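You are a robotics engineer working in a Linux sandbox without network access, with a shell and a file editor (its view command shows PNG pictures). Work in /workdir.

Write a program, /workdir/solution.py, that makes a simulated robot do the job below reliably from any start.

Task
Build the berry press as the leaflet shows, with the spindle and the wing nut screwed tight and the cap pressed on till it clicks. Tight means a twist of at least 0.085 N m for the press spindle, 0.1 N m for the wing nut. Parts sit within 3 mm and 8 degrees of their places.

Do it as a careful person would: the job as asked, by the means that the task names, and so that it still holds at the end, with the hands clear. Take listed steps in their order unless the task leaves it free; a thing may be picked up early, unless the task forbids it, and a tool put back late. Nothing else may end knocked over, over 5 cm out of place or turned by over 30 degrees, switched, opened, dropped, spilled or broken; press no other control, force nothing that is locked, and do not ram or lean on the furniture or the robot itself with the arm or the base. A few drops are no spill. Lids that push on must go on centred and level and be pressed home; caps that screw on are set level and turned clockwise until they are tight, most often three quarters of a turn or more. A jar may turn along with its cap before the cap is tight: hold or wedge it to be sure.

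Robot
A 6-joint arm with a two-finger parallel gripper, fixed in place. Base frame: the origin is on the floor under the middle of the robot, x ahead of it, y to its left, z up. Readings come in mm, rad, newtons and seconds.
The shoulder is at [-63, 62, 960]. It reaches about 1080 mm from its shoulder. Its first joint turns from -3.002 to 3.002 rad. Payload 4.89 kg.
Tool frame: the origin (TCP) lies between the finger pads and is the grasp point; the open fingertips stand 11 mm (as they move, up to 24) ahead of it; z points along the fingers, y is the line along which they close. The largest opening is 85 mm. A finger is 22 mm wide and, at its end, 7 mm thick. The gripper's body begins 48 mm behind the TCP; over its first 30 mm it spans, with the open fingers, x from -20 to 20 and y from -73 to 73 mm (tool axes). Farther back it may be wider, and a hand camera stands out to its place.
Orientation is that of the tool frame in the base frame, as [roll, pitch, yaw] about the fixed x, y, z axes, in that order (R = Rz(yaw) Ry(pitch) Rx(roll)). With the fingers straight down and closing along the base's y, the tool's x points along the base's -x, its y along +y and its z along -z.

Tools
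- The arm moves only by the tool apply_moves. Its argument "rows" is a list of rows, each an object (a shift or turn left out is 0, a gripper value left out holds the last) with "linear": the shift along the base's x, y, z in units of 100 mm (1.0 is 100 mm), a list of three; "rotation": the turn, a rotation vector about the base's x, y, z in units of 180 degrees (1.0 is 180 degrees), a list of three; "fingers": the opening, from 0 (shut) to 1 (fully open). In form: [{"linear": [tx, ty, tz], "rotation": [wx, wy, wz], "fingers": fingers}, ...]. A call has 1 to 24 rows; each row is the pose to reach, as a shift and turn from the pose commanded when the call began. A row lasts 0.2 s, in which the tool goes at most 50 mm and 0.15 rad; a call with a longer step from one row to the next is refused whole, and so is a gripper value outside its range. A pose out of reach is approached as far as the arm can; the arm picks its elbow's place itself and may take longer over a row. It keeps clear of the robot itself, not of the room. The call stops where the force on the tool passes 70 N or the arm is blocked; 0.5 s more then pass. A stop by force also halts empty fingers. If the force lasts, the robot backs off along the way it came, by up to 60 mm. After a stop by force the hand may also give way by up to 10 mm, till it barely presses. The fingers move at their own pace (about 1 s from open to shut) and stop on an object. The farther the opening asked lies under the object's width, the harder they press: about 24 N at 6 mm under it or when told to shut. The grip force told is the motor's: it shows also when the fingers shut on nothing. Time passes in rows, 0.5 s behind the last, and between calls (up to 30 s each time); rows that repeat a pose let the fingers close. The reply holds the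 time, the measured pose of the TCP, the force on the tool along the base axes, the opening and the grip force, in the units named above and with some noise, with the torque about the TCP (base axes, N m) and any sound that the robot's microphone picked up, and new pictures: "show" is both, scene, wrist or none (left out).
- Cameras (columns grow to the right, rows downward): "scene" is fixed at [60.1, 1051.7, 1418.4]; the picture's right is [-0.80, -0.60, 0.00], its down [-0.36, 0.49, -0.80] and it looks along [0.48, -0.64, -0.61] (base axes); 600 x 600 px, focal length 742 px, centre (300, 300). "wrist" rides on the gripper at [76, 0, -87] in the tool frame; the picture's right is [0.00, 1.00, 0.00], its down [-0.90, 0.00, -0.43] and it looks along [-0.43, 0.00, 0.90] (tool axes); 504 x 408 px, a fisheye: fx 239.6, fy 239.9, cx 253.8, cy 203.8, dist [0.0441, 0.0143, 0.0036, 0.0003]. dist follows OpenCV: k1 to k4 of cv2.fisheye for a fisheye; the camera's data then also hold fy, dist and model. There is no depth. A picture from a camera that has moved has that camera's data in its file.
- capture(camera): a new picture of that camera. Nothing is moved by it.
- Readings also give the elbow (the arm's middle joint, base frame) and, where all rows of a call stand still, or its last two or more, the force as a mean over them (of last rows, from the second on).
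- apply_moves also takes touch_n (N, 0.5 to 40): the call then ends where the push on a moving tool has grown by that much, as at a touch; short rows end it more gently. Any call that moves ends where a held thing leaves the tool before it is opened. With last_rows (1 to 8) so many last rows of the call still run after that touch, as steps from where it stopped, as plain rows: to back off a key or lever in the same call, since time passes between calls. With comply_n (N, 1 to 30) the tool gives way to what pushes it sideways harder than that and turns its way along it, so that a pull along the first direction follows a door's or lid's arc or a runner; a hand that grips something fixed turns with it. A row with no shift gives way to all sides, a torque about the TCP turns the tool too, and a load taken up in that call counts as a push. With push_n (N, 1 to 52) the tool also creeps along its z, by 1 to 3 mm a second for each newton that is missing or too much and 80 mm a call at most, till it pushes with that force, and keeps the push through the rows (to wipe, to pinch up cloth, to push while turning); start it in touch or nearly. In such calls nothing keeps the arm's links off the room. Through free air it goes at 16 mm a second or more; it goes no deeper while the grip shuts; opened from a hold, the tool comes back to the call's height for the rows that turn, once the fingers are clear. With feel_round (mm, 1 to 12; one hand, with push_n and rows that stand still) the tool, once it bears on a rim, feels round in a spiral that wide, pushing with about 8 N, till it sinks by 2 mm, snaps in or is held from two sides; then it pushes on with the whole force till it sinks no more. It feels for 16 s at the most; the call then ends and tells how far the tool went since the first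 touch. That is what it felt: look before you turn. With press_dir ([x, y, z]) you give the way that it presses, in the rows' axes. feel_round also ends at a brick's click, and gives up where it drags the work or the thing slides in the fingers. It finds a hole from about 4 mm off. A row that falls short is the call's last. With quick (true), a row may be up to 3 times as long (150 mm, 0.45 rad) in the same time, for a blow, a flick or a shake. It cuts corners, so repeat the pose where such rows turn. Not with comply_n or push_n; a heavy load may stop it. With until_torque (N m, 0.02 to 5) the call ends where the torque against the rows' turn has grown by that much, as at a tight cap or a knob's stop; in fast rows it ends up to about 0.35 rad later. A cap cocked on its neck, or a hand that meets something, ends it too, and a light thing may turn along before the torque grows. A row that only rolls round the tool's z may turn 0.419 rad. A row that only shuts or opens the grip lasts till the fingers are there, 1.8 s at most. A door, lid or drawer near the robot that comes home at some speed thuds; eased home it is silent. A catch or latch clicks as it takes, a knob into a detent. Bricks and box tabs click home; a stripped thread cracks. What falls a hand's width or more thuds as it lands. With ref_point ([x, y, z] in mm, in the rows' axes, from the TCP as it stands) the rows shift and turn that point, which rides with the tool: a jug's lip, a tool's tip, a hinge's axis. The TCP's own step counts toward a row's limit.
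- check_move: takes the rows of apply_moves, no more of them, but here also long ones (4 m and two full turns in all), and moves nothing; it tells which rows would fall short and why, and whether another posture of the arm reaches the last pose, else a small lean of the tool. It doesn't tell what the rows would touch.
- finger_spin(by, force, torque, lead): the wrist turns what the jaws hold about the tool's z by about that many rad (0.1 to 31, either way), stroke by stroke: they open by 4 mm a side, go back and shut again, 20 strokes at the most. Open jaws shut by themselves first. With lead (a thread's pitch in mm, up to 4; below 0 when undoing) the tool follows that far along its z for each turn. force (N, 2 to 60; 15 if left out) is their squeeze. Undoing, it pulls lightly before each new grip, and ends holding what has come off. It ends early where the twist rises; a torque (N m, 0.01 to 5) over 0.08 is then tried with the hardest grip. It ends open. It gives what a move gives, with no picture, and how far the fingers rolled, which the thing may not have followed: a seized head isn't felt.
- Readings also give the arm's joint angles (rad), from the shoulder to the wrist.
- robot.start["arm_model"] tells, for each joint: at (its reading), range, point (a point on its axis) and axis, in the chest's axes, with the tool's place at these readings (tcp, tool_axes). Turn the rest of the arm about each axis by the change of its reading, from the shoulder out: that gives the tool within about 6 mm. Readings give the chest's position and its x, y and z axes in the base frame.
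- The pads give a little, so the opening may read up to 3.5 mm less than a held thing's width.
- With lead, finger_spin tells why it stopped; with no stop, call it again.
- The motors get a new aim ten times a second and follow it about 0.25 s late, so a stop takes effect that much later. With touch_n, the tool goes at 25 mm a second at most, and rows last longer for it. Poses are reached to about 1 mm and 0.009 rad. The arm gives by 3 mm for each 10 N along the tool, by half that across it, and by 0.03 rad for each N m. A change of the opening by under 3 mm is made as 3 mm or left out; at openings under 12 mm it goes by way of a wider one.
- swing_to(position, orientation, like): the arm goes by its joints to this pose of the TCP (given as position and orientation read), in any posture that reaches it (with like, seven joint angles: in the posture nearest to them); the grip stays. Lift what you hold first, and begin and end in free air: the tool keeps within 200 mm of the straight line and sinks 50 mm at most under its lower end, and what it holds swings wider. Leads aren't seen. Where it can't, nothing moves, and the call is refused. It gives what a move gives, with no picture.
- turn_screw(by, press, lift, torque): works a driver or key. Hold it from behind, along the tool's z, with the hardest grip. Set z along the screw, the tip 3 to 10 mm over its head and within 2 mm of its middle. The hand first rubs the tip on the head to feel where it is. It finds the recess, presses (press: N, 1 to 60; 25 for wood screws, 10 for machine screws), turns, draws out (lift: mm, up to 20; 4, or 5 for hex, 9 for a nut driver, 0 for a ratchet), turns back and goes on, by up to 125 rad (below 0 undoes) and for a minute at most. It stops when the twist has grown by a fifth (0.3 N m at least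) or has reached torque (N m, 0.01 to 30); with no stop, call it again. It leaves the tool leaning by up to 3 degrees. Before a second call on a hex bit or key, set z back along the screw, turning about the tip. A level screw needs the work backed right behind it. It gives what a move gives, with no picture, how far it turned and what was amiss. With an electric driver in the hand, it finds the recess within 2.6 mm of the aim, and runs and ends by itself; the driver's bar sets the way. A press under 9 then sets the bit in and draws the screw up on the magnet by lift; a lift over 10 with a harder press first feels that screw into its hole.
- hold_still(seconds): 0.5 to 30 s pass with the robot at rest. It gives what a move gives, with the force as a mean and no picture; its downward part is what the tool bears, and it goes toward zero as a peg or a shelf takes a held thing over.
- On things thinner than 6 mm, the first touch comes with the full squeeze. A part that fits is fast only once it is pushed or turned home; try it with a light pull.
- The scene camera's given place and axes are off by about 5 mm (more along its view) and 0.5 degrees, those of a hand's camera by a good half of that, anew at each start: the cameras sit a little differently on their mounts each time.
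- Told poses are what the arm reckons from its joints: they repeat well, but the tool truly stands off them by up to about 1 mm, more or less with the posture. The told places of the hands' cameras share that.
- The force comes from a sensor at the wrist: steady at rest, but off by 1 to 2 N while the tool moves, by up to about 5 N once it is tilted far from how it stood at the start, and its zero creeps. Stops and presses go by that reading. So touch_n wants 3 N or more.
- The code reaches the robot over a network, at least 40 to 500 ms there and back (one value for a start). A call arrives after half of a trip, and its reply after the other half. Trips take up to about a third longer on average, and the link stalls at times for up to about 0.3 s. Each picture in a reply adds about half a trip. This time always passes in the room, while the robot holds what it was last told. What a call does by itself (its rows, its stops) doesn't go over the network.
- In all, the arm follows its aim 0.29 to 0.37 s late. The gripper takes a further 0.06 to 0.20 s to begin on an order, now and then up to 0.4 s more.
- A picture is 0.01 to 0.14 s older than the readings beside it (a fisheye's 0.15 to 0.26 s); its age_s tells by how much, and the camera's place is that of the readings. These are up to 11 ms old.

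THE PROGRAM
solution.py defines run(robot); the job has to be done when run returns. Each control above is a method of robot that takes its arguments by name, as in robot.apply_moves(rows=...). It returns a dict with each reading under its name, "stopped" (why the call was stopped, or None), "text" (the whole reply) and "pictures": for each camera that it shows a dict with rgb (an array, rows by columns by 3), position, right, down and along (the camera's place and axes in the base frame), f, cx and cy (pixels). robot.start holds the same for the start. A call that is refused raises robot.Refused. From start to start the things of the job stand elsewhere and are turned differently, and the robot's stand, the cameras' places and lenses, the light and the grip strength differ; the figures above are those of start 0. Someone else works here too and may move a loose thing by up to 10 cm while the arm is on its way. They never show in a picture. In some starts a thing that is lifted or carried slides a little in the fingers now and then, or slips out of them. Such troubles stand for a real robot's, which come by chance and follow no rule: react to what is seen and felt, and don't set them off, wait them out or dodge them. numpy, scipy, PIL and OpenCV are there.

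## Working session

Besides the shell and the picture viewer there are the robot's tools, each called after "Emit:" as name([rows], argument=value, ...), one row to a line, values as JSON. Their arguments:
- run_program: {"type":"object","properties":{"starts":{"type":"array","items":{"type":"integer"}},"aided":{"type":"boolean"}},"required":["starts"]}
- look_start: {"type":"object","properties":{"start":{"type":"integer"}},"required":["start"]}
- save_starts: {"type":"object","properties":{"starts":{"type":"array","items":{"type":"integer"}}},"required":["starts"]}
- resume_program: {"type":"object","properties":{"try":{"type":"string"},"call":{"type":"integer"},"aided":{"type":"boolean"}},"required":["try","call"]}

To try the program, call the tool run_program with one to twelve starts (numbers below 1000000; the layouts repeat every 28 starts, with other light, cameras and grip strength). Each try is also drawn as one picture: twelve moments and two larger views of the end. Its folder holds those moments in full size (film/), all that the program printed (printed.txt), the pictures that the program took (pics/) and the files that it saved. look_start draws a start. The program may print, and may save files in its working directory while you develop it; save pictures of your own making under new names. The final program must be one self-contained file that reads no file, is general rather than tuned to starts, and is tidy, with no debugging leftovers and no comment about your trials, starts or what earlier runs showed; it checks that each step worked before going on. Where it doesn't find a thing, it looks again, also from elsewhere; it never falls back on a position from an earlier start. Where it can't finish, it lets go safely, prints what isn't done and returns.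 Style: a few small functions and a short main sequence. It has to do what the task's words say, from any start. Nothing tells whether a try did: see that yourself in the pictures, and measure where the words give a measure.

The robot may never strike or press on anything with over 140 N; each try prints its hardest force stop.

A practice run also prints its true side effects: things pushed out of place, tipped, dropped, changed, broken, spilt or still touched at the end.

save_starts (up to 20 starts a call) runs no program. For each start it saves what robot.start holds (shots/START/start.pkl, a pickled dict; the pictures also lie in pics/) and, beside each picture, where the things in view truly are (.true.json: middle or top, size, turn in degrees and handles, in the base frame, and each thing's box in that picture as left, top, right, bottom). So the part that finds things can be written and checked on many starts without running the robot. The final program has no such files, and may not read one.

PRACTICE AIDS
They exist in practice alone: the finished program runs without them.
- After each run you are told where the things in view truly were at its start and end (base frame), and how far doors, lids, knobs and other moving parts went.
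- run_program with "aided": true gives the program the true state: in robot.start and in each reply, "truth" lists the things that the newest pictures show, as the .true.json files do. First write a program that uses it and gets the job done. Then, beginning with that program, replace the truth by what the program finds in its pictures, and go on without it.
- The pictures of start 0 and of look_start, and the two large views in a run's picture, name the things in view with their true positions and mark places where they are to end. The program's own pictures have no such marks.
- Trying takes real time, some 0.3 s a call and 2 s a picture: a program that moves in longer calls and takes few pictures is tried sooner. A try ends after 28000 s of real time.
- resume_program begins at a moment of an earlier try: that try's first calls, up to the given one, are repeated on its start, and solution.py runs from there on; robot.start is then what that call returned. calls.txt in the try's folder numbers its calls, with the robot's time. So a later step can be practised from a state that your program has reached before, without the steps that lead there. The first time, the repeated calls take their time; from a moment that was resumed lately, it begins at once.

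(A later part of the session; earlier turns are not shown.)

Emit:
run_program(starts=[29,33,34,35,37,40,41,42,44,45,52,53])

```text
start 29: the program ran to its end; ended at 1302 s after 498 calls; force stops 0; side effects: none; picture: runs/023_start29/film.png
truly, at the start (base frame, mm): iron press pan middle [386.0, 595.0, 769.0], turned -72.0 degrees; oak stave middle [375.0, 900.0, 785.0], turned 0.0 degrees; oak stave middle [375.0, 855.0, 785.0], turned 0.0 degrees; oak stave middle [375.0, 810.0, 785.0], turned 0.0 degrees; oak stave middle [375.0, 765.0, 785.0], turned 0.0 degrees; oak stave middle [375.0, 720.0, 785.0], turned 0.0 degrees; oak stave middle [435.0, 900.0, 785.0], turned 0.0 degrees; oak stave middle [435.0, 855.0, 785.0], turned 0.0 degrees; oak stave middle [435.0, 810.0, 785.0], turned 0.0 degrees; oak stave middle [435.0, 765.0, 785.0], turned 0.0 degrees; oak stave middle [435.0, 720.0, 785.0], turned 0.0 degrees; steel hoop middle [545.0, 810.0, 757.0], turned -90.0 degrees; pressing plate middle [555.0, 310.0, 783.0], turned -90.0 degrees; pressing block middle [450.0, 405.0, 757.0], turned -90.0 degrees; pressing block middle [380.0, 405.0, 757.0], turned -90.0 degrees; thrust washer middle [351.0, 300.0, 754.0], turned -26.0 degrees
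truly, at the end (base frame, mm): iron press pan middle [385.0, 595.0, 769.0], turned -72.0 degrees; oak stave middle [443.0, 597.0, 809.0], turned -90.0 degrees; oak stave middle [356.0, 626.0, 809.0], turned -126.0 degrees; oak stave middle [434.0, 569.0, 809.0], turned 54.0 degrees; oak stave middle [380.0, 644.0, 809.0], turned 17.0 degrees; oak stave middle [380.0, 552.0, 809.0], turned -18.0 degrees; oak stave middle [410.0, 552.0, 809.0], turned 18.0 degrees; oak stave middle [410.0, 643.0, 809.0], turned -18.0 degrees; oak stave middle [355.0, 569.0, 809.0], turned 126.0 degrees; oak stave middle [434.0, 626.0, 809.0], turned 126.0 degrees; oak stave middle [346.0, 598.0, 809.0], turned 90.0 degrees; steel hoop middle [394.0, 596.0, 835.0], turned 108.0 degrees; pressing plate middle [394.0, 597.0, 817.0], turned -70.0 degrees; pressing block middle [394.0, 598.0, 857.0], turned -72.0 degrees; pressing block middle [395.0, 597.0, 871.0], turned -162.0 degrees; thrust washer middle [395.0, 598.0, 882.0], turned -39.0 degrees
The press is built.

start 33: the program ran to its end; ended at 1167 s after 499 calls; force stops 0; side effects: none; picture: runs/023_start33/film.png
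truly, at the start (base frame, mm): iron press pan middle [516.0, 410.0, 769.0], turned -13.0 degrees; oak stave middle [425.0, 750.0, 785.0], turned 0.0 degrees; oak stave middle [425.0, 705.0, 785.0], turned 0.0 degrees; oak stave middle [425.0, 660.0, 785.0], turned 0.0 degrees; oak stave middle [425.0, 615.0, 785.0], turned 0.0 degrees; oak stave middle [425.0, 570.0, 785.0], turned 0.0 degrees; oak stave middle [485.0, 750.0, 785.0], turned 0.0 degrees; oak stave middle [485.0, 705.0, 785.0], turned 0.0 degrees; oak stave middle [485.0, 660.0, 785.0], turned 0.0 degrees; oak stave middle [485.0, 615.0, 785.0], turned 0.0 degrees; oak stave middle [485.0, 570.0, 785.0], turned 0.0 degrees; steel hoop middle [595.0, 660.0, 757.0], turned -90.0 degrees; pressing plate middle [605.0, 160.0, 783.0], turned -90.0 degrees; pressing block middle [500.0, 255.0, 757.0], turned -90.0 degrees; pressing block middle [395.0, 259.0, 757.0], turned 75.0 degrees; thrust washer middle [500.0, 165.0, 754.0], turned -90.0 degrees
truly, at the end (base frame, mm): iron press pan middle [516.0, 410.0, 769.0], turned -13.0 degrees; oak stave middle [542.0, 461.0, 809.0], turned -31.0 degrees; oak stave middle [473.0, 401.0, 809.0], turned 113.0 degrees; oak stave middle [562.0, 439.0, 809.0], turned 113.0 degrees; oak stave middle [471.0, 431.0, 809.0], turned 77.0 degrees; oak stave middle [549.0, 383.0, 809.0], turned 41.0 degrees; oak stave middle [565.0, 409.0, 809.0], turned 77.0 degrees; oak stave middle [486.0, 457.0, 809.0], turned 41.0 degrees; oak stave middle [522.0, 372.0, 809.0], turned 5.0 degrees; oak stave middle [513.0, 468.0, 809.0], turned -175.0 degrees; oak stave middle [493.0, 378.0, 809.0], turned -31.0 degrees; steel hoop middle [518.0, 420.0, 835.0], turned -13.0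 degrees; pressing plate middle [518.0, 420.0, 817.0], turned -73.0 degrees; pressing block middle [518.0, 420.0, 857.0], turned 167.0 degrees; pressing block middle [518.0, 420.0, 871.0], turned 77.0 degrees; thrust washer middle [518.0, 420.0, 882.0], turned -73.0 degrees
Trying again: the stave slipped out of the fingers.
The press is built.

start 34: the program ran to its end; ended at 1082 s after 475 calls; force stops 0; side effects: none; picture: runs/023_start34/film.png
truly, at the start (base frame, mm): iron press pan middle [529.0, 539.0, 769.0], turned -63.0 degrees; oak stave middle [475.0, 850.0, 785.0], turned 0.0 degrees; oak stave middle [475.0, 805.0, 785.0], turned 0.0 degrees; oak stave middle [475.0, 760.0, 785.0], turned 0.0 degrees; oak stave middle [475.0, 715.0, 785.0], turned 0.0 degrees; oak stave middle [475.0, 670.0, 785.0], turned 0.0 degrees; oak stave middle [535.0, 850.0, 785.0], turned 0.0 degrees; oak stave middle [535.0, 805.0, 785.0], turned 0.0 degrees; oak stave middle [535.0, 760.0, 785.0], turned 0.0 degrees; oak stave middle [535.0, 715.0, 785.0], turned 0.0 degrees; oak stave middle [535.0, 670.0, 785.0], turned 0.0 degrees; steel hoop middle [645.0, 760.0, 757.0], turned -90.0 degrees; pressing plate middle [655.0, 260.0, 783.0], turned -90.0 degrees; pressing block middle [550.0, 355.0, 757.0], turned -90.0 degrees; pressing block middle [447.0, 385.0, 757.0], turned 28.0 degrees; thrust washer middle [575.0, 77.0, 744.0], turned -22.0 degrees
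truly, at the end (base frame, mm): iron press pan middle [529.0, 539.0, 769.0], turned -63.0 degrees; oak stave middle [587.0, 551.0, 809.0], turned -81.0 degrees; oak stave middle [496.0, 566.0, 809.0], turned -117.0 degrees; oak stave middle [582.0, 521.0, 809.0], turned 63.0 degrees; oak stave middle [517.0, 587.0, 809.0], turned 27.0 degrees; oak stave middle [530.0, 496.0, 809.0], turned -9.0 degrees; oak stave middle [560.0, 500.0, 809.0], turned 26.0 degrees; oak stave middle [546.0, 592.0, 809.0], turned -9.0 degrees; oak stave middle [504.0, 510.0, 809.0], turned -46.0 degrees; oak stave middle [573.0, 578.0, 809.0], turned -45.0 degrees; oak stave middle [491.0, 536.0, 809.0], turned 99.0 degrees; steel hoop middle [540.0, 544.0, 835.0], turned 116.0 degrees; pressing plate middle [539.0, 544.0, 817.0], turned -64.0 degrees; pressing block middle [539.0, 543.0, 857.0], turned -64.0 degrees; pressing block middle [539.0, 543.0, 871.0], turned 26.0 degrees; thrust washer middle [538.0, 544.0, 882.0], turned 4.0 degrees
The press is built.

start 35: the program ran to its end; ended at 1111 s after 499 calls; force stops 0; side effects: none; picture: runs/023_start35/film.png
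truly, at the start (base frame, mm): iron press pan middle [533.0, 491.0, 769.0], turned -9.0 degrees; oak stave middle [375.0, 800.0, 785.0], turned 0.0 degrees; oak stave middle [375.0, 755.0, 785.0], turned 0.0 degrees; oak stave middle [375.0, 710.0, 785.0], turned 0.0 degrees; oak stave middle [375.0, 665.0, 785.0], turned 0.0 degrees; oak stave middle [375.0, 620.0, 785.0], turned 0.0 degrees; oak stave middle [435.0, 800.0, 785.0], turned 0.0 degrees; oak stave middle [435.0, 755.0, 785.0], turned 0.0 degrees; oak stave middle [435.0, 710.0, 785.0], turned 0.0 degrees; oak stave middle [435.0, 665.0, 785.0], turned 0.0 degrees; oak stave middle [435.0, 620.0, 785.0], turned 0.0 degrees; steel hoop middle [545.0, 710.0, 757.0], turned -90.0 degrees; pressing plate middle [555.0, 210.0, 783.0], turned -90.0 degrees; pressing block middle [450.0, 305.0, 757.0], turned -90.0 degrees; pressing block middle [346.0, 362.0, 757.0], turned -151.0 degrees; thrust washer middle [450.0, 215.0, 754.0], turned -90.0 degrees
truly, at the end (base frame, mm): iron press pan middle [534.0, 491.0, 769.0], turned -9.0 degrees; oak stave middle [557.0, 544.0, 809.0], turned -27.0 degrees; oak stave middle [492.0, 478.0, 809.0], turned 117.0 degrees; oak stave middle [578.0, 523.0, 809.0], turned 117.0 degrees; oak stave middle [487.0, 508.0, 809.0], turned 81.0 degrees; oak stave middle [569.0, 466.0, 809.0], turned 45.0 degrees; oak stave middle [583.0, 493.0, 809.0], turned 81.0 degrees; oak stave middle [500.0, 535.0, 809.0], turned 45.0 degrees; oak stave middle [543.0, 453.0, 809.0], turned 9.0 degrees; oak stave middle [527.0, 549.0, 809.0], turned 9.0 degrees; oak stave middle [514.0, 457.0, 809.0], turned -27.0 degrees; steel hoop middle [535.0, 501.0, 835.0], turned -9.0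 degrees; pressing plate middle [535.0, 500.0, 817.0], turned -68.0 degrees; pressing block middle [536.0, 500.0, 857.0], turned 171.0 degrees; pressing block middle [536.0, 500.0, 871.0], turned -99.0 degrees; thrust washer middle [535.0, 500.0, 882.0], turned -69.0 degrees
The press is built.

start 37: the program ran to its end; ended at 1306 s after 581 calls; force stops 0; side effects: none; picture: runs/023_start37/film.png
truly, at the start (base frame, mm): iron press pan middle [393.0, 592.0, 769.0], turned 102.0 degrees; oak stave middle [375.0, 900.0, 785.0], turned 0.0 degrees; oak stave middle [375.0, 855.0, 785.0], turned 0.0 degrees; oak stave middle [375.0, 810.0, 785.0], turned 0.0 degrees; oak stave middle [375.0, 765.0, 785.0], turned 0.0 degrees; oak stave middle [375.0, 720.0, 785.0], turned 0.0 degrees; oak stave middle [435.0, 900.0, 785.0], turned 0.0 degrees; oak stave middle [435.0, 855.0, 785.0], turned 0.0 degrees; oak stave middle [435.0, 810.0, 785.0], turned 0.0 degrees; oak stave middle [435.0, 765.0, 785.0], turned 0.0 degrees; oak stave middle [435.0, 720.0, 785.0], turned 0.0 degrees; steel hoop middle [545.0, 810.0, 757.0], turned -90.0 degrees; pressing plate middle [555.0, 310.0, 783.0], turned -90.0 degrees; pressing block middle [450.0, 405.0, 757.0], turned -90.0 degrees; pressing block middle [345.0, 397.0, 757.0], turned 167.0 degrees; thrust washer middle [373.0, 182.0, 744.0], turned -82.0 degrees
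truly, at the end (base frame, mm): iron press pan middle [393.0, 592.0, 769.0], turned 102.0 degrees; oak stave middle [335.0, 595.0, 809.0], turned -96.0 degrees; oak stave middle [420.0, 557.0, 809.0], turned -132.0 degrees; oak stave middle [347.0, 622.0, 809.0], turned 47.0 degrees; oak stave middle [393.0, 542.0, 809.0], turned 12.0 degrees; oak stave middle [403.0, 634.0, 809.0], turned -24.0 degrees; oak stave middle [373.0, 637.0, 809.0], turned 12.0 degrees; oak stave middle [363.0, 545.0, 809.0], turned -24.0 degrees; oak stave middle [425.0, 614.0, 809.0], turned 120.0 degrees; oak stave middle [341.0, 565.0, 809.0], turned 120.0 degrees; oak stave middle [431.0, 585.0, 809.0], turned 84.0 degrees; steel hoop middle [383.0, 589.0, 835.0], turned 102.0 degrees; pressing plate middle [383.0, 590.0, 817.0], turned -78.0 degrees; pressing block middle [383.0, 590.0, 857.0], turned -79.0 degrees; pressing block middle [384.0, 590.0, 871.0], turned -168.0 degrees; thrust washer middle [383.0, 590.0, 882.0], turned -130.0 degrees
Trying again: the fingers missed the cap.
Trying again: the cap has moved.
The press is built.

start 40: the program ran to its end; ended at 1224 s after 552 calls; force stops 0; side effects: bp knob on the floor; picture: runs/023_start40/film.png
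truly, at the start (base frame, mm): iron press pan middle [605.0, 470.0, 769.0], turned -90.0 degrees; oak stave middle [475.0, 800.0, 785.0], turned 0.0 degrees; oak stave middle [475.0, 755.0, 785.0], turned 0.0 degrees; oak stave middle [475.0, 710.0, 785.0], turned 0.0 degrees; oak stave middle [475.0, 665.0, 785.0], turned 0.0 degrees; oak stave middle [475.0, 620.0, 785.0], turned 0.0 degrees; oak stave middle [535.0, 800.0, 785.0], turned 0.0 degrees; oak stave middle [535.0, 755.0, 785.0], turned 0.0 degrees; oak stave middle [535.0, 710.0, 785.0], turned 0.0 degrees; oak stave middle [535.0, 665.0, 785.0], turned 0.0 degrees; oak stave middle [535.0, 620.0, 785.0], turned 0.0 degrees; steel hoop middle [443.0, 482.0, 757.0], turned 86.0 degrees; pressing plate middle [655.0, 210.0, 783.0], turned -90.0 degrees; pressing block middle [550.0, 305.0, 757.0], turned -90.0 degrees; pressing block middle [480.0, 305.0, 757.0], turned -90.0 degrees; thrust washer middle [704.0, 81.0, 744.0], turned -179.0 degrees
truly, at the end (base frame, mm): iron press pan middle [605.0, 470.0, 769.0], turned -90.0 degrees; oak stave middle [662.0, 455.0, 809.0], turned 72.0 degrees; oak stave middle [586.0, 509.0, 809.0], turned 36.0 degrees; oak stave middle [644.0, 431.0, 809.0], turned 36.0 degrees; oak stave middle [615.0, 422.0, 809.0], turned 0.0 degrees; oak stave middle [661.0, 486.0, 809.0], turned 108.0 degrees; steel hoop middle [615.0, 470.0, 835.0], turned 90.0 degrees; pressing block middle [615.0, 470.0, 857.0], turned -90.0 degrees; pressing block middle [614.0, 470.0, 871.0], turned 180.0 degrees; thrust washer middle [615.0, 471.0, 882.0], turned -58.0 degrees; press spindle middle [615.0, 470.0, 844.0], turned -1.0 degrees; wing nut middle [615.0, 470.0, 894.0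], turned -109.0 degrees; spindle cap middle [468.0, 786.0, 11.0], turned -61.0 degrees; berry press board middle [575.0, 470.0, 751.0], turned -90.0 degrees
Trying again: the cap slipped out of the fingers.
Trying again: the fingers missed the cap.
Trying again: the fingers missed the cap.
Trying again: the fingers missed the cap.
Trying again: the cap has moved.
Trying again: the cap has moved.
Trying again: the fingers missed the cap.
Trying again: the fingers missed the cap.
Stopped: the cap could not be fitted. Not done: cap.

start 41: the program ran to its end; ended at 1091 s after 470 calls; force stops 0; side effects: none; picture: runs/023_start41/film.png
truly, at the start (base frame, mm): iron press pan middle [563.0, 561.0, 769.0], turned -3.0 degrees; oak stave middle [425.0, 850.0, 785.0], turned 0.0 degrees; oak stave middle [425.0, 805.0, 785.0], turned 0.0 degrees; oak stave middle [425.0, 760.0, 785.0], turned 0.0 degrees; oak stave middle [425.0, 715.0, 785.0], turned 0.0 degrees; oak stave middle [425.0, 670.0, 785.0], turned 0.0 degrees; oak stave middle [485.0, 850.0, 785.0], turned 0.0 degrees; oak stave middle [485.0, 805.0, 785.0], turned 0.0 degrees; oak stave middle [485.0, 760.0, 785.0], turned 0.0 degrees; oak stave middle [485.0, 715.0, 785.0], turned 0.0 degrees; oak stave middle [485.0, 670.0, 785.0], turned 0.0 degrees; steel hoop middle [595.0, 760.0, 757.0], turned -90.0 degrees; pressing plate middle [605.0, 260.0, 783.0], turned -90.0 degrees; pressing block middle [500.0, 355.0, 757.0], turned -90.0 degrees; pressing block middle [430.0, 355.0, 757.0], turned -90.0 degrees; thrust washer middle [611.0, 103.0, 744.0], turned -133.0 degrees
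truly, at the end (base frame, mm): iron press pan middle [563.0, 561.0, 769.0], turned -3.0 degrees; oak stave middle [582.0, 617.0, 809.0], turned -21.0 degrees; oak stave middle [523.0, 545.0, 809.0], turned 123.0 degrees; oak stave middle [605.0, 598.0, 809.0], turned 123.0 degrees; oak stave middle [516.0, 573.0, 809.0], turned 87.0 degrees; oak stave middle [602.0, 541.0, 809.0], turned 51.0 degrees; oak stave middle [612.0, 568.0, 809.0], turned -93.0 degrees; oak stave middle [526.0, 602.0, 809.0], turned -129.0 degrees; oak stave middle [576.0, 524.0, 809.0], turned 15.0 degrees; oak stave middle [552.0, 619.0, 809.0], turned 15.0 degrees; oak stave middle [546.0, 526.0, 809.0], turned -21.0 degrees; steel hoop middle [564.0, 572.0, 835.0], turned -3.0 degrees; pressing plate middle [564.0, 572.0, 817.0], turned -64.0 degrees; pressing block middle [563.0, 572.0, 857.0], turned 176.0 degrees; pressing block middle [564.0, 571.0, 871.0], turned -93.0 degrees; thrust washer middle [563.0, 571.0, 882.0], turned -108.0 degrees
The press is built.

start 42: the program ran to its end; ended at 1058 s after 454 calls; force stops 0; side effects: none; picture: runs/023_start42/film.png
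truly, at the start (base frame, mm): iron press pan middle [439.0, 578.0, 769.0], turned 43.0 degrees; oak stave middle [325.0, 900.0, 785.0], turned 0.0 degrees; oak stave middle [325.0, 855.0, 785.0], turned 0.0 degrees; oak stave middle [325.0, 810.0, 785.0], turned 0.0 degrees; oak stave middle [325.0, 765.0, 785.0], turned 0.0 degrees; oak stave middle [325.0, 720.0, 785.0], turned 0.0 degrees; oak stave middle [385.0, 900.0, 785.0], turned 0.0 degrees; oak stave middle [385.0, 855.0, 785.0], turned 0.0 degrees; oak stave middle [385.0, 810.0, 785.0], turned 0.0 degrees; oak stave middle [385.0, 765.0, 785.0], turned 0.0 degrees; oak stave middle [385.0, 720.0, 785.0], turned 0.0 degrees; steel hoop middle [495.0, 810.0, 757.0], turned -90.0 degrees; pressing plate middle [505.0, 310.0, 783.0], turned -90.0 degrees; pressing block middle [400.0, 405.0, 757.0], turned -90.0 degrees; pressing block middle [296.0, 385.0, 757.0], turned 37.0 degrees; thrust washer middle [498.0, 138.0, 744.0], turned -102.0 degrees
truly, at the end (base frame, mm): iron press pan middle [439.0, 578.0, 769.0], turned 42.0 degrees; oak stave middle [412.0, 629.0, 809.0], turned 24.0 degrees; oak stave middle [422.0, 538.0, 809.0], turned -12.0 degrees; oak stave middle [441.0, 633.0, 809.0], turned -12.0 degrees; oak stave middle [396.0, 553.0, 809.0], turned 132.0 degrees; oak stave middle [480.0, 591.0, 809.0], turned 96.0 degrees; oak stave middle [467.0, 618.0, 809.0], turned -48.0 degrees; oak stave middle [383.0, 580.0, 809.0], turned -84.0 degrees; oak stave middle [389.0, 609.0, 809.0], turned 60.0 degrees; oak stave middle [452.0, 541.0, 809.0], turned 24.0 degrees; steel hoop middle [432.0, 586.0, 835.0], turned 42.0 degrees; pressing plate middle [432.0, 585.0, 817.0], turned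 -77.0 degrees; pressing block middle [431.0, 585.0, 857.0], turned -137.0 degrees; pressing block middle [432.0, 586.0, 871.0], turned 133.0 degrees; thrust washer middle [432.0, 585.0, 882.0], turned -62.0 degrees; press spindle middle [432.0, 585.0, 844.0], turned 17.0 degrees
Trying again: the fingers missed the wing nut.
Trying again: the fingers missed the wing nut.
Trying again: the fingers missed the wing nut.
Trying again: the fingers missed the wing nut.
Trying again: the fingers missed the wing nut.
Trying again: the fingers missed the wing nut.
Trying again: the fingers missed the wing nut.
Trying again: the fingers missed the wing nut.
Stopped: the wing nut could not be fitted. Not done: wing nut, cap.

start 44: the program ran to its end; ended at 1093 s after 474 calls; force stops 0; side effects: none; picture: runs/023_start44/film.png
truly, at the start (base frame, mm): iron press pan middle [485.0, 465.0, 769.0], turned -89.0 degrees; oak stave middle [459.0, 754.0, 785.0], turned 0.0 degrees; oak stave middle [459.0, 709.0, 785.0], turned 0.0 degrees; oak stave middle [459.0, 664.0, 785.0], turned 0.0 degrees; oak stave middle [459.0, 619.0, 785.0], turned 0.0 degrees; oak stave middle [459.0, 574.0, 785.0], turned 0.0 degrees; oak stave middle [519.0, 754.0, 785.0], turned 0.0 degrees; oak stave middle [519.0, 709.0, 785.0], turned 0.0 degrees; oak stave middle [519.0, 664.0, 785.0], turned 0.0 degrees; oak stave middle [519.0, 619.0, 785.0], turned 0.0 degrees; oak stave middle [519.0, 574.0, 785.0], turned 0.0 degrees; steel hoop middle [629.0, 664.0, 757.0], turned -90.0 degrees; pressing plate middle [639.0, 164.0, 783.0], turned -90.0 degrees; pressing block middle [534.0, 259.0, 757.0], turned -90.0 degrees; pressing block middle [464.0, 259.0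, 757.0], turned -90.0 degrees; thrust washer middle [637.0, 56.0, 754.0], turned -171.0 degrees
truly, at the end (base frame, mm): iron press pan middle [485.0, 466.0, 769.0], turned -89.0 degrees; oak stave middle [541.0, 452.0, 809.0], turned 73.0 degrees; oak stave middle [466.0, 505.0, 809.0], turned 37.0 degrees; oak stave middle [524.0, 427.0, 809.0], turned 37.0 degrees; oak stave middle [495.0, 515.0, 809.0], turned 1.0 degrees; oak stave middle [467.0, 426.0, 809.0], turned -35.0 degrees; oak stave middle [496.0, 418.0, 809.0], turned 1.0 degrees; oak stave middle [523.0, 506.0, 809.0], turned -35.0 degrees; oak stave middle [449.0, 450.0, 809.0], turned 108.0 degrees; oak stave middle [541.0, 482.0, 809.0], turned 109.0 degrees; oak stave middle [449.0, 481.0, 809.0], turned 73.0 degrees; steel hoop middle [494.0, 467.0, 835.0], turned 90.0 degrees; pressing plate middle [495.0, 466.0, 817.0], turned -60.0 degrees; pressing block middle [495.0, 466.0, 857.0], turned -89.0 degrees; pressing block middle [495.0, 466.0, 871.0], turned -180.0 degrees; thrust washer middle [495.0, 466.0, 882.0], turned -126.0 degrees
The press is built.

start 45: the program ran to its end; ended at 1090 s after 471 calls; force stops 0; side effects: none; picture: runs/023_start45/film.png
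truly, at the start (base frame, mm): iron press pan middle [639.0, 417.0, 769.0], turned -96.0 degrees; oak stave middle [475.0, 750.0, 785.0], turned 0.0 degrees; oak stave middle [475.0, 705.0, 785.0], turned 0.0 degrees; oak stave middle [475.0, 660.0, 785.0], turned 0.0 degrees; oak stave middle [475.0, 615.0, 785.0], turned 0.0 degrees; oak stave middle [475.0, 570.0, 785.0], turned 0.0 degrees; oak stave middle [535.0, 750.0, 785.0], turned 0.0 degrees; oak stave middle [535.0, 705.0, 785.0], turned 0.0 degrees; oak stave middle [535.0, 660.0, 785.0], turned 0.0 degrees; oak stave middle [535.0, 615.0, 785.0], turned 0.0 degrees; oak stave middle [535.0, 570.0, 785.0], turned 0.0 degrees; steel hoop middle [645.0, 660.0, 757.0], turned -90.0 degrees; pressing plate middle [655.0, 160.0, 783.0], turned -90.0 degrees; pressing block middle [550.0, 255.0, 757.0], turned -90.0 degrees; pressing block middle [480.0, 255.0, 757.0], turned -90.0 degrees; thrust washer middle [464.0, 119.0, 754.0], turned -139.0 degrees
truly, at the end (base frame, mm): iron press pan middle [639.0, 417.0, 769.0], turned -96.0 degrees; oak stave middle [693.0, 397.0, 809.0], turned 66.0 degrees; oak stave middle [625.0, 459.0, 809.0], turned 29.0 degrees; oak stave middle [673.0, 375.0, 809.0], turned 30.0 degrees; oak stave middle [654.0, 465.0, 809.0], turned -7.0 degrees; oak stave middle [616.0, 381.0, 809.0], turned -42.0 degrees; oak stave middle [643.0, 368.0, 809.0], turned -6.0 degrees; oak stave middle [681.0, 452.0, 809.0], turned -42.0 degrees; oak stave middle [601.0, 407.0, 809.0], turned 102.0 degrees; oak stave middle [696.0, 426.0, 809.0], turned 102.0 degrees; oak stave middle [604.0, 437.0, 809.0], turned 65.0 degrees; steel hoop middle [648.0, 418.0, 835.0], turned 83.0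 degrees; pressing plate middle [649.0, 416.0, 817.0], turned -66.0 degrees; pressing block middle [649.0, 416.0, 857.0], turned -96.0 degrees; pressing block middle [649.0, 416.0, 871.0], turned 174.0 degrees; thrust washer middle [649.0, 417.0, 882.0], turned -114.0 degrees
The press is built.

start 52: the program ran to its end; ended at 1238 s after 536 calls; force stops 0; side effects: none; picture: runs/023_start52/film.png
truly, at the start (base frame, mm): iron press pan middle [472.0, 541.0, 769.0], turned -173.0 degrees; oak stave middle [375.0, 850.0, 785.0], turned 0.0 degrees; oak stave middle [375.0, 805.0, 785.0], turned 0.0 degrees; oak stave middle [375.0, 760.0, 785.0], turned 0.0 degrees; oak stave middle [375.0, 715.0, 785.0], turned 0.0 degrees; oak stave middle [375.0, 670.0, 785.0], turned 0.0 degrees; oak stave middle [435.0, 850.0, 785.0], turned 0.0 degrees; oak stave middle [435.0, 805.0, 785.0], turned 0.0 degrees; oak stave middle [435.0, 760.0, 785.0], turned 0.0 degrees; oak stave middle [435.0, 715.0, 785.0], turned 0.0 degrees; oak stave middle [435.0, 670.0, 785.0], turned 0.0 degrees; steel hoop middle [545.0, 760.0, 757.0], turned -90.0 degrees; pressing plate middle [555.0, 260.0, 783.0], turned -90.0 degrees; pressing block middle [450.0, 355.0, 757.0], turned -90.0 degrees; pressing block middle [380.0, 355.0, 757.0], turned -90.0 degrees; thrust washer middle [369.0, 235.0, 754.0], turned 102.0 degrees
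truly, at the end (base frame, mm): iron press pan middle [472.0, 541.0, 769.0], turned -173.0 degrees; oak stave middle [464.0, 484.0, 809.0], turned -11.0 degrees; oak stave middle [509.0, 565.0, 809.0], turned -48.0 degrees; oak stave middle [438.0, 499.0, 809.0], turned -47.0 degrees; oak stave middle [522.0, 538.0, 809.0], turned 97.0 degrees; oak stave middle [431.0, 555.0, 809.0], turned 61.0 degrees; oak stave middle [425.0, 526.0, 809.0], turned -83.0 degrees; oak stave middle [516.0, 508.0, 809.0], turned 61.0 degrees; oak stave middle [453.0, 576.0, 809.0], turned 25.0 degrees; oak stave middle [483.0, 580.0, 809.0], turned -12.0 degrees; steel hoop middle [474.0, 532.0, 835.0], turned 7.0 degrees; pressing plate middle [473.0, 531.0, 817.0], turned 128.0 degrees; pressing block middle [473.0, 531.0, 857.0], turned 1.0 degrees; pressing block middle [473.0, 532.0, 871.0], turned 71.0 degrees; thrust washer middle [473.0, 531.0, 882.0], turned -111.0 degrees; press spindle middle [473.0, 531.0, 844.0], turned 10.0 degrees
Trying again: the wing nut did not catch its thread.
Trying again: the wing nut did not catch its thread.
Trying again: the fingers missed the wing nut.
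Trying again: the fingers missed the wing nut.
Trying again: the fingers missed the wing nut.
Trying again: the fingers missed the wing nut.
Trying again: the fingers missed the wing nut.
Trying again: the fingers missed the wing nut.
Stopped: the wing nut could not be fitted. Not done: wing nut, cap.

start 53: the program ran to its end; ended at 1024 s after 469 calls; force stops 0; side effects: none; picture: runs/023_start53/film.png
truly, at the start (base frame, mm): iron press pan middle [467.0, 520.0, 769.0], turned -161.0 degrees; oak stave middle [379.0, 851.0, 785.0], turned 0.0 degrees; oak stave middle [379.0, 806.0, 785.0], turned 0.0 degrees; oak stave middle [378.0, 761.0, 785.0], turned 0.0 degrees; oak stave middle [378.0, 716.0, 785.0], turned 0.0 degrees; oak stave middle [378.0, 671.0, 785.0], turned 0.0 degrees; oak stave middle [439.0, 850.0, 785.0], turned 0.0 degrees; oak stave middle [439.0, 805.0, 785.0], turned 0.0 degrees; oak stave middle [438.0, 760.0, 785.0], turned 0.0 degrees; oak stave middle [438.0, 715.0, 785.0], turned 0.0 degrees; oak stave middle [438.0, 670.0, 785.0], turned 0.0 degrees; steel hoop middle [548.0, 760.0, 757.0], turned -90.0 degrees; pressing plate middle [418.0, 112.0, 778.0], turned 95.0 degrees; pressing block middle [451.0, 355.0, 757.0], turned -90.0 degrees; pressing block middle [381.0, 356.0, 757.0], turned -90.0 degrees; thrust washer middle [354.0, 217.0, 754.0], turned -137.0 degrees
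truly, at the end (base frame, mm): iron press pan middle [467.0, 520.0, 769.0], turned -161.0 degrees; oak stave middle [471.0, 462.0, 809.0], turned 2.0 degrees; oak stave middle [498.0, 550.0, 809.0], turned -35.0 degrees; oak stave middle [442.0, 471.0, 809.0], turned -35.0 degrees; oak stave middle [516.0, 527.0, 809.0], turned 109.0 degrees; oak stave middle [424.0, 524.0, 809.0], turned 73.0 degrees; oak stave middle [424.0, 495.0, 809.0], turned -71.0 degrees; oak stave middle [516.0, 497.0, 809.0], turned 73.0 degrees; oak stave middle [440.0, 549.0, 809.0], turned 37.0 degrees; oak stave middle [500.0, 472.0, 809.0], turned 38.0 degrees; oak stave middle [469.0, 559.0, 809.0], turned 1.0 degrees; steel hoop middle [471.0, 511.0, 835.0], turned 19.0 degrees; pressing plate middle [470.0, 510.0, 817.0], turned 146.0 degrees; pressing block middle [470.0, 511.0, 857.0], turned -161.0 degrees; pressing block middle [470.0, 510.0, 871.0], turned -71.0 degrees; thrust washer middle [470.0, 510.0, 882.0], turned -117.0 degrees
The press is built.
```

```bash
cd /workdir; wc -l src/*.py; ls runs | tail -30
```

```text
  127 src/1_geometry.py
  138 src/2_parts.py
  291 src/3_vision.py
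  112 src/4_arm.py
  185 src/5_bench.py
  291 src/6_build.py
 1144 total
019_start22
019_start23
019_start26
020_start10
020_start11
020_start19
020_start20
020_start22
020_start4
021_start15
021_start21
021_start22
021_start26
021_start3
021_start8
022_start2
022_start22
022_start23
023_start29
023_start33
023_start34
023_start35
023_start37
023_start40
023_start41
023_start42
023_start44
023_start45
023_start52
023_start53
```

```bash
cd /workdir; cat src/1_geometry.py src/2_parts.py
```

```text
"""Builds the berry press: parts are found by fitting their edges to the wrist camera's pictures."""
from dataclasses import dataclass
from functools import cached_property, lru_cache
from itertools import islice, product

import cv2
import numpy as np
from numpy.linalg import inv, norm
from scipy.spatial.transform import Rotation

PI = np.pi
UP = np.array([0.0, 0.0, 1.0])


# ---------------------------------------------------------------- geometry (mm, rad, 4 x 4 poses)

def frame(at=(0, 0, 0), turn=(0, 0, 0)):
    pose = np.eye(4)
    pose[:3, :3], pose[:3, 3] = Rotation.from_rotvec(turn).as_matrix(), at
    return pose


def spin(angle):
    return frame(turn=angle * UP)


def shifted(pose, by):
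    return frame(by) @ pose


def raised(pose, height):
    return shifted(pose, height * UP)


def apply(pose, points):
    return np.asarray(points) @ pose[:3, :3].T + pose[:3, 3]


def turn_of(pose):
    return Rotation.from_matrix(pose[:3, :3]).as_rotvec()


def wrap(angle, period=2 * PI):
    return (angle + period / 2) % period - period / 2


def lean_of(axis):
    """The rotation vector that takes the vertical to this axis."""
    about = np.cross(UP, axis)
    return about / max(norm(about), 1e-9) * np.arctan2(norm(about), axis[2])


def yaw_of(pose):
    return turn_of(frame(turn=-lean_of(pose[:3, 2])) @ pose)[2]


def ring(radius):
    angles = np.linspace(0, 2 * PI, int(16 + radius), endpoint=False)
    return radius / np.cos(angles[1] / 2) * np.c_[np.cos(angles), np.sin(angles)]


def oblong(x0, x1, y0, y1, yaw=0.0):
    return np.array([(x0, y0), (x1, y0), (x1, y1), (x0, y1)]) @ spin(yaw)[:2, :2].T


class Prism:
    """A convex outline, perhaps with a hole, drawn out from z0 to z1."""

    def __init__(self, outline, z0, z1, hole=None, top_only=False):
        self.outline, self.z0, self.z1, self.inner, self.top_only = outline, z0, z1, hole, top_only
        self.normals, self.offsets = self.sides(outline)
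        self.hole = None if hole is None else self.sides(hole)
        self.spacing = np.clip(np.ptp(outline, axis=0).max() / 12, 2.5, 15)
        rims = [(np.c_[o, np.full(len(o), z)]) for o in (outline, hole) if o is not None
                for z in ([z1] if top_only else [z0, z1])]
        self.rims = np.vstack([self.along(a, b) for rim in rims for a, b in zip(rim, np.roll(rim, -1, 0))])

    def placed(self, pose):
        """The same solid at an upright pose."""
        outline, hole = (o if o is None else o @ pose[:2, :2].T + pose[:2, 3] for o in (self.outline, self.inner))
        return Prism(outline, self.z0 + pose[2, 3], self.z1 + pose[2, 3], hole, self.top_only)

    @staticmethod
    def sides(outline):
        step = np.roll(outline, -1, 0) - outline
        normals = np.c_[step[:, 1], -step[:, 0]] / norm(step, axis=1)[:, None]
        return normals, (normals * outline).sum(1)

    def along(self, a, b):
        count = max(1, round(norm(b - a) / self.spacing))
        points = a + (b - a) * (np.arange(count)[:, None] + 0.5) / count
        return np.c_[points, np.tile((b - a) / norm(b - a), (count, 1))]

    def edges(self, eye):
        """Points and directions of the edges and the silhouette."""
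        facing = self.normals @ eye[:2] > self.offsets
        upright = (facing != np.roll(facing, 1)) | (len(facing) == 4)
        corners = [] if self.top_only else self.outline[upright]
        return np.vstack([self.rims] + [self.along(np.r_[c, self.z0], np.r_[c, self.z1]) for c in corners])

    def hides(self, points, eye, slack=0.2):
        ray = eye - points
        rate = np.c_[ray[:, :2] @ self.normals.T, ray[:, 2], -ray[:, 2]] + 1e-9
        reach = -(self.excess(points) + slack) / rate
        enter = np.where(rate < 0, reach, 0).max(1).clip(0)
        leave = np.where(rate > 0, reach, 1).min(1).clip(None, 1)
        if self.hole is None:
            return enter < leave
        walls = [((points + ray * t[:, None])[:, :2] @ self.hole[0].T - self.hole[1]).max(1) for t in (enter, leave)]
        return (enter < leave) & (np.maximum(*walls) > slack)

    def excess(self, points):
        return np.c_[points[:, :2] @ self.normals.T - self.offsets, points[:, 2] - self.z1, self.z0 - points[:, 2]]

    def distance(self, points):
        outside = self.excess(points).max(1)
        if self.hole is None:
            return outside
        return np.maximum(outside, (self.hole[1] - points[:, :2] @ self.hole[0].T).min(1))


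def tube(radius, bore, z0, z1, **options):
    return Prism(ring(radius), z0, z1, ring(bore) if bore else None, **options)


def box(x0, x1, half_width, z0, z1, **options):
    return Prism(oblong(x0, x1, -half_width, half_width), z0, z1, **options)


# ---------------------------------------------------------------- the kit (origins: middle of the underside)

TABLE_TOP, BOARD_TOP = 740.0, 750.0


@dataclass(frozen=True)
class Hold:
    """Where the fingertips go on a part, the width between them, and the yaws of the tool that fit there."""
    tips: tuple
    width: float
    yaws: tuple = (0, PI)
    cost: float = 0.0
    leans: tuple = (0, -0.2, 0.2, -0.4, 0.4)


@dataclass(eq=False)
class Kind:
    name: str
    solids: list
    period: float = 0.0             # the turn about z after which it looks the same; 0 if it is round
    holds: tuple = ()
    leans: tuple = ()               # tilts at which it may rest against the board's edge
    holder: Prism = None            # what it stands in on the board
    topples: bool = False           # whether it may lie on its side or upside down

    @cached_property
    def points(self):
        corners = [np.pad(solid.outline, ((0, 0), (0, 1)), constant_values=z)
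                   for solid in self.solids if len(solid.outline) == 4 for z in (solid.z0, solid.z1)]
        return np.vstack(corners + [solid.rims[:, :3] for solid in self.solids])

    @cached_property
    def radius(self):
        return norm(self.points, axis=1).max()


@dataclass(eq=False)
class Thing:
    kind: Kind
    pose: np.ndarray
    score: float = 1.0              # how much of its outline the pictures showed

    @property
    def at(self):
        return self.pose[:3, 3]

    @property
    def points(self):
        return apply(self.pose, self.kind.points)

    @property
    def middle(self):
        return apply(self.pose, np.ptp(self.kind.points[:, 2]) / 2 * UP)

    @property
    def toppled(self):
        """By how many quarter turns it has fallen over."""
        return round(norm(lean_of(self.pose[:3, 2] + 1e-6)) / (PI / 2)) if self.kind.topples else 0

    @property
    def heading(self):
        return np.arctan2(self.pose[1, 2], self.pose[0, 2]) if self.toppled else yaw_of(self.pose)

    @property
    def has_heading(self):
        return self.kind.period > 0 or self.toppled == 1


ANY_YAW = tuple(np.arange(12) * PI / 6)
SOCKETS = [Prism(oblong(41, 55.7, -13.8, 13.8, k * PI / 5), 24, 39, oblong(43.2, 53.5, -11.6, 11.6, k * PI / 5),
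                 top_only=True) for k in range(10)]
SPOUT = [Prism(oblong(x - 1.3, x + 1.3, -93.5, -74), 20, 33.7, top_only=True) for x in (-12.7, 12.7)]
PAN = Kind("pan", [tube(74.3, 70.7, 0, 34, top_only=True), tube(11.4, 5, 20, 34, top_only=True)] + SPOUT + SOCKETS, 2 * PI)
STAVE = Kind("stave", [box(-11, 11, 4.5, 0, 68), box(-9, 9, 2.5, 68, 70, top_only=True),
                       box(-2.5, 2.5, 8.5, 48, 53, top_only=True)], PI,
             (Hold((0, 0, 56), 9), Hold((0, 0, 56), 22, (PI / 2, -PI / 2), 5)),
             holder=box(-16, 16, 9, 0, 8, top_only=True))
HOOP = Kind("hoop", [tube(58, 55, 0, 14), box(57, 80, 6, 0, 14), box(-80, -57, 6, 0, 14)], PI,
            (Hold((71, 0, 2), 12, (0,)), Hold((-71, 0, 2), 12, (PI,)),       # with the camera over the ring, if it can be
             Hold((71, 0, 2), 12, (PI,), 80), Hold((-71, 0, 2), 12, (0,), 80)))
SPINDLE = Kind("spindle", [tube(4, 0, 0, 12), tube(7, 0, 12, 130), tube(4, 0, 130, 139)], 0,
               (Hold((0, 0, 104), 14, ANY_YAW, leans=(0,)),), holder=tube(14, 0, 0, 12))
PLATE = Kind("plate", [tube(38.5, 0, 0, 12), tube(15, 7.5, 12, 66)], 0, (Hold((0, 0, 52), 29.5, ANY_YAW, leans=(0,)),), (0.16,))
BLOCK = Kind("block", [Prism(oblong(-30, 30, -14, 14), 0, 14, ring(7.6))], PI,
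             (Hold((0, 0, 2), 28), Hold((0, 0, 2), 60, (PI / 2, -PI / 2), 100)))
WASHER = Kind("washer", [tube(14, 7.6, 0, 8)], 0, (Hold((0, 0, 1.5), 27.5, ANY_YAW),), (0.45, 0.75))
NUT = Kind("wing nut", [tube(13, 7.6, 0, 16), box(12, 41, 3.5, 3, 14), box(-41, -12, 3.5, 3, 14)], PI,
           (Hold((0, 0, 2), 26, leans=(0,)),))
CAP = Kind("cap", [tube(10.5, 0, 0, 18.5)], 0, (Hold((0, 0, 6), 21.6, ANY_YAW),), topples=True)
KIT = {HOOP: 1}, {SPINDLE: 1}, {PLATE: 1}, {STAVE: 10}, {BLOCK: 2}, {NUT: 1}, {CAP: 1, WASHER: 1}  # lookalikes together

TABLE = Thing(Kind("table", [box(0, 1400, 1400, -40, 0, top_only=True)]), frame(TABLE_TOP * UP))
BOARD = Kind("board", [box(-143.5, 143.5, 368, -40, 10, top_only=True)], PI)
LEAFLET = Kind("leaflet", [box(0.47 * z, 250, 250, z, z + 25) for z in range(0, 250, 25)])


def fingertips(opening):
    """How far the fingertips stand ahead of the TCP."""
    return np.interp(opening, [0, 20, 40, 60, 85], [24, 23.7, 22, 19, 11])


@lru_cache
def gripper(opening):
    tip, inner = fingertips(opening), opening / 2
    halves = [(11, inner, inner + 8, tip - 22, tip), (11, inner, inner + 15, tip - 40, tip - 22),
              (14, inner + 2, inner + 34, tip - 60, tip - 38), (19, inner + 2, max(inner + 30, 64), -70, tip - 58)]
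    fingers = [Prism(oblong(-x, x, y0, y1, yaw), z0, z1) for x, y0, y1, z0, z1 in halves for yaw in (0, PI)]
    return Kind("gripper", fingers + [box(-20, 20, 45, -80, -48), box(-58, 50, 45, -290, -80)])


CAMERA = Kind("camera", [box(45, 98, 16, -115, -83)])
WRIST = Kind("wrist", [Prism(oblong(-150, 0, -190, 55), -50, 50)])


def gap(a, b, enough):
    """About the least distance between two things, if it is under enough."""
    least = enough
    for p, q in ((a, b), (b, a)):
        points, (low, high) = apply(inv(q.pose), p.points), (q.kind.points.min(0), q.kind.points.max(0))
        points = points[((points > (*low[:2] - enough, -np.inf)) & (points < high + enough)).all(1)]
        if len(points):
            least = min(least, *(solid.distance(points).min() for solid in q.kind.solids))
    return least


def apart(kind, pose, other):
    """How far any point of a part moves from one pose to the other."""
    return norm(apply(pose - other, kind.points), axis=1).max()


def overlap(a, b):
    """Whether the middle of one thing lies in the other's outline."""
    def covers(thing, solid, place):
        height = apply(thing.pose, (solid.z0 + solid.z1) / 2 * UP)[2]
        return solid.excess(apply(inv(thing.pose), [(*place[:2], height)])).max() < 8
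    return any(covers(p, solid, q.middle) for p, q in ((a, b), (b, a)) for solid in p.kind.solids)
```

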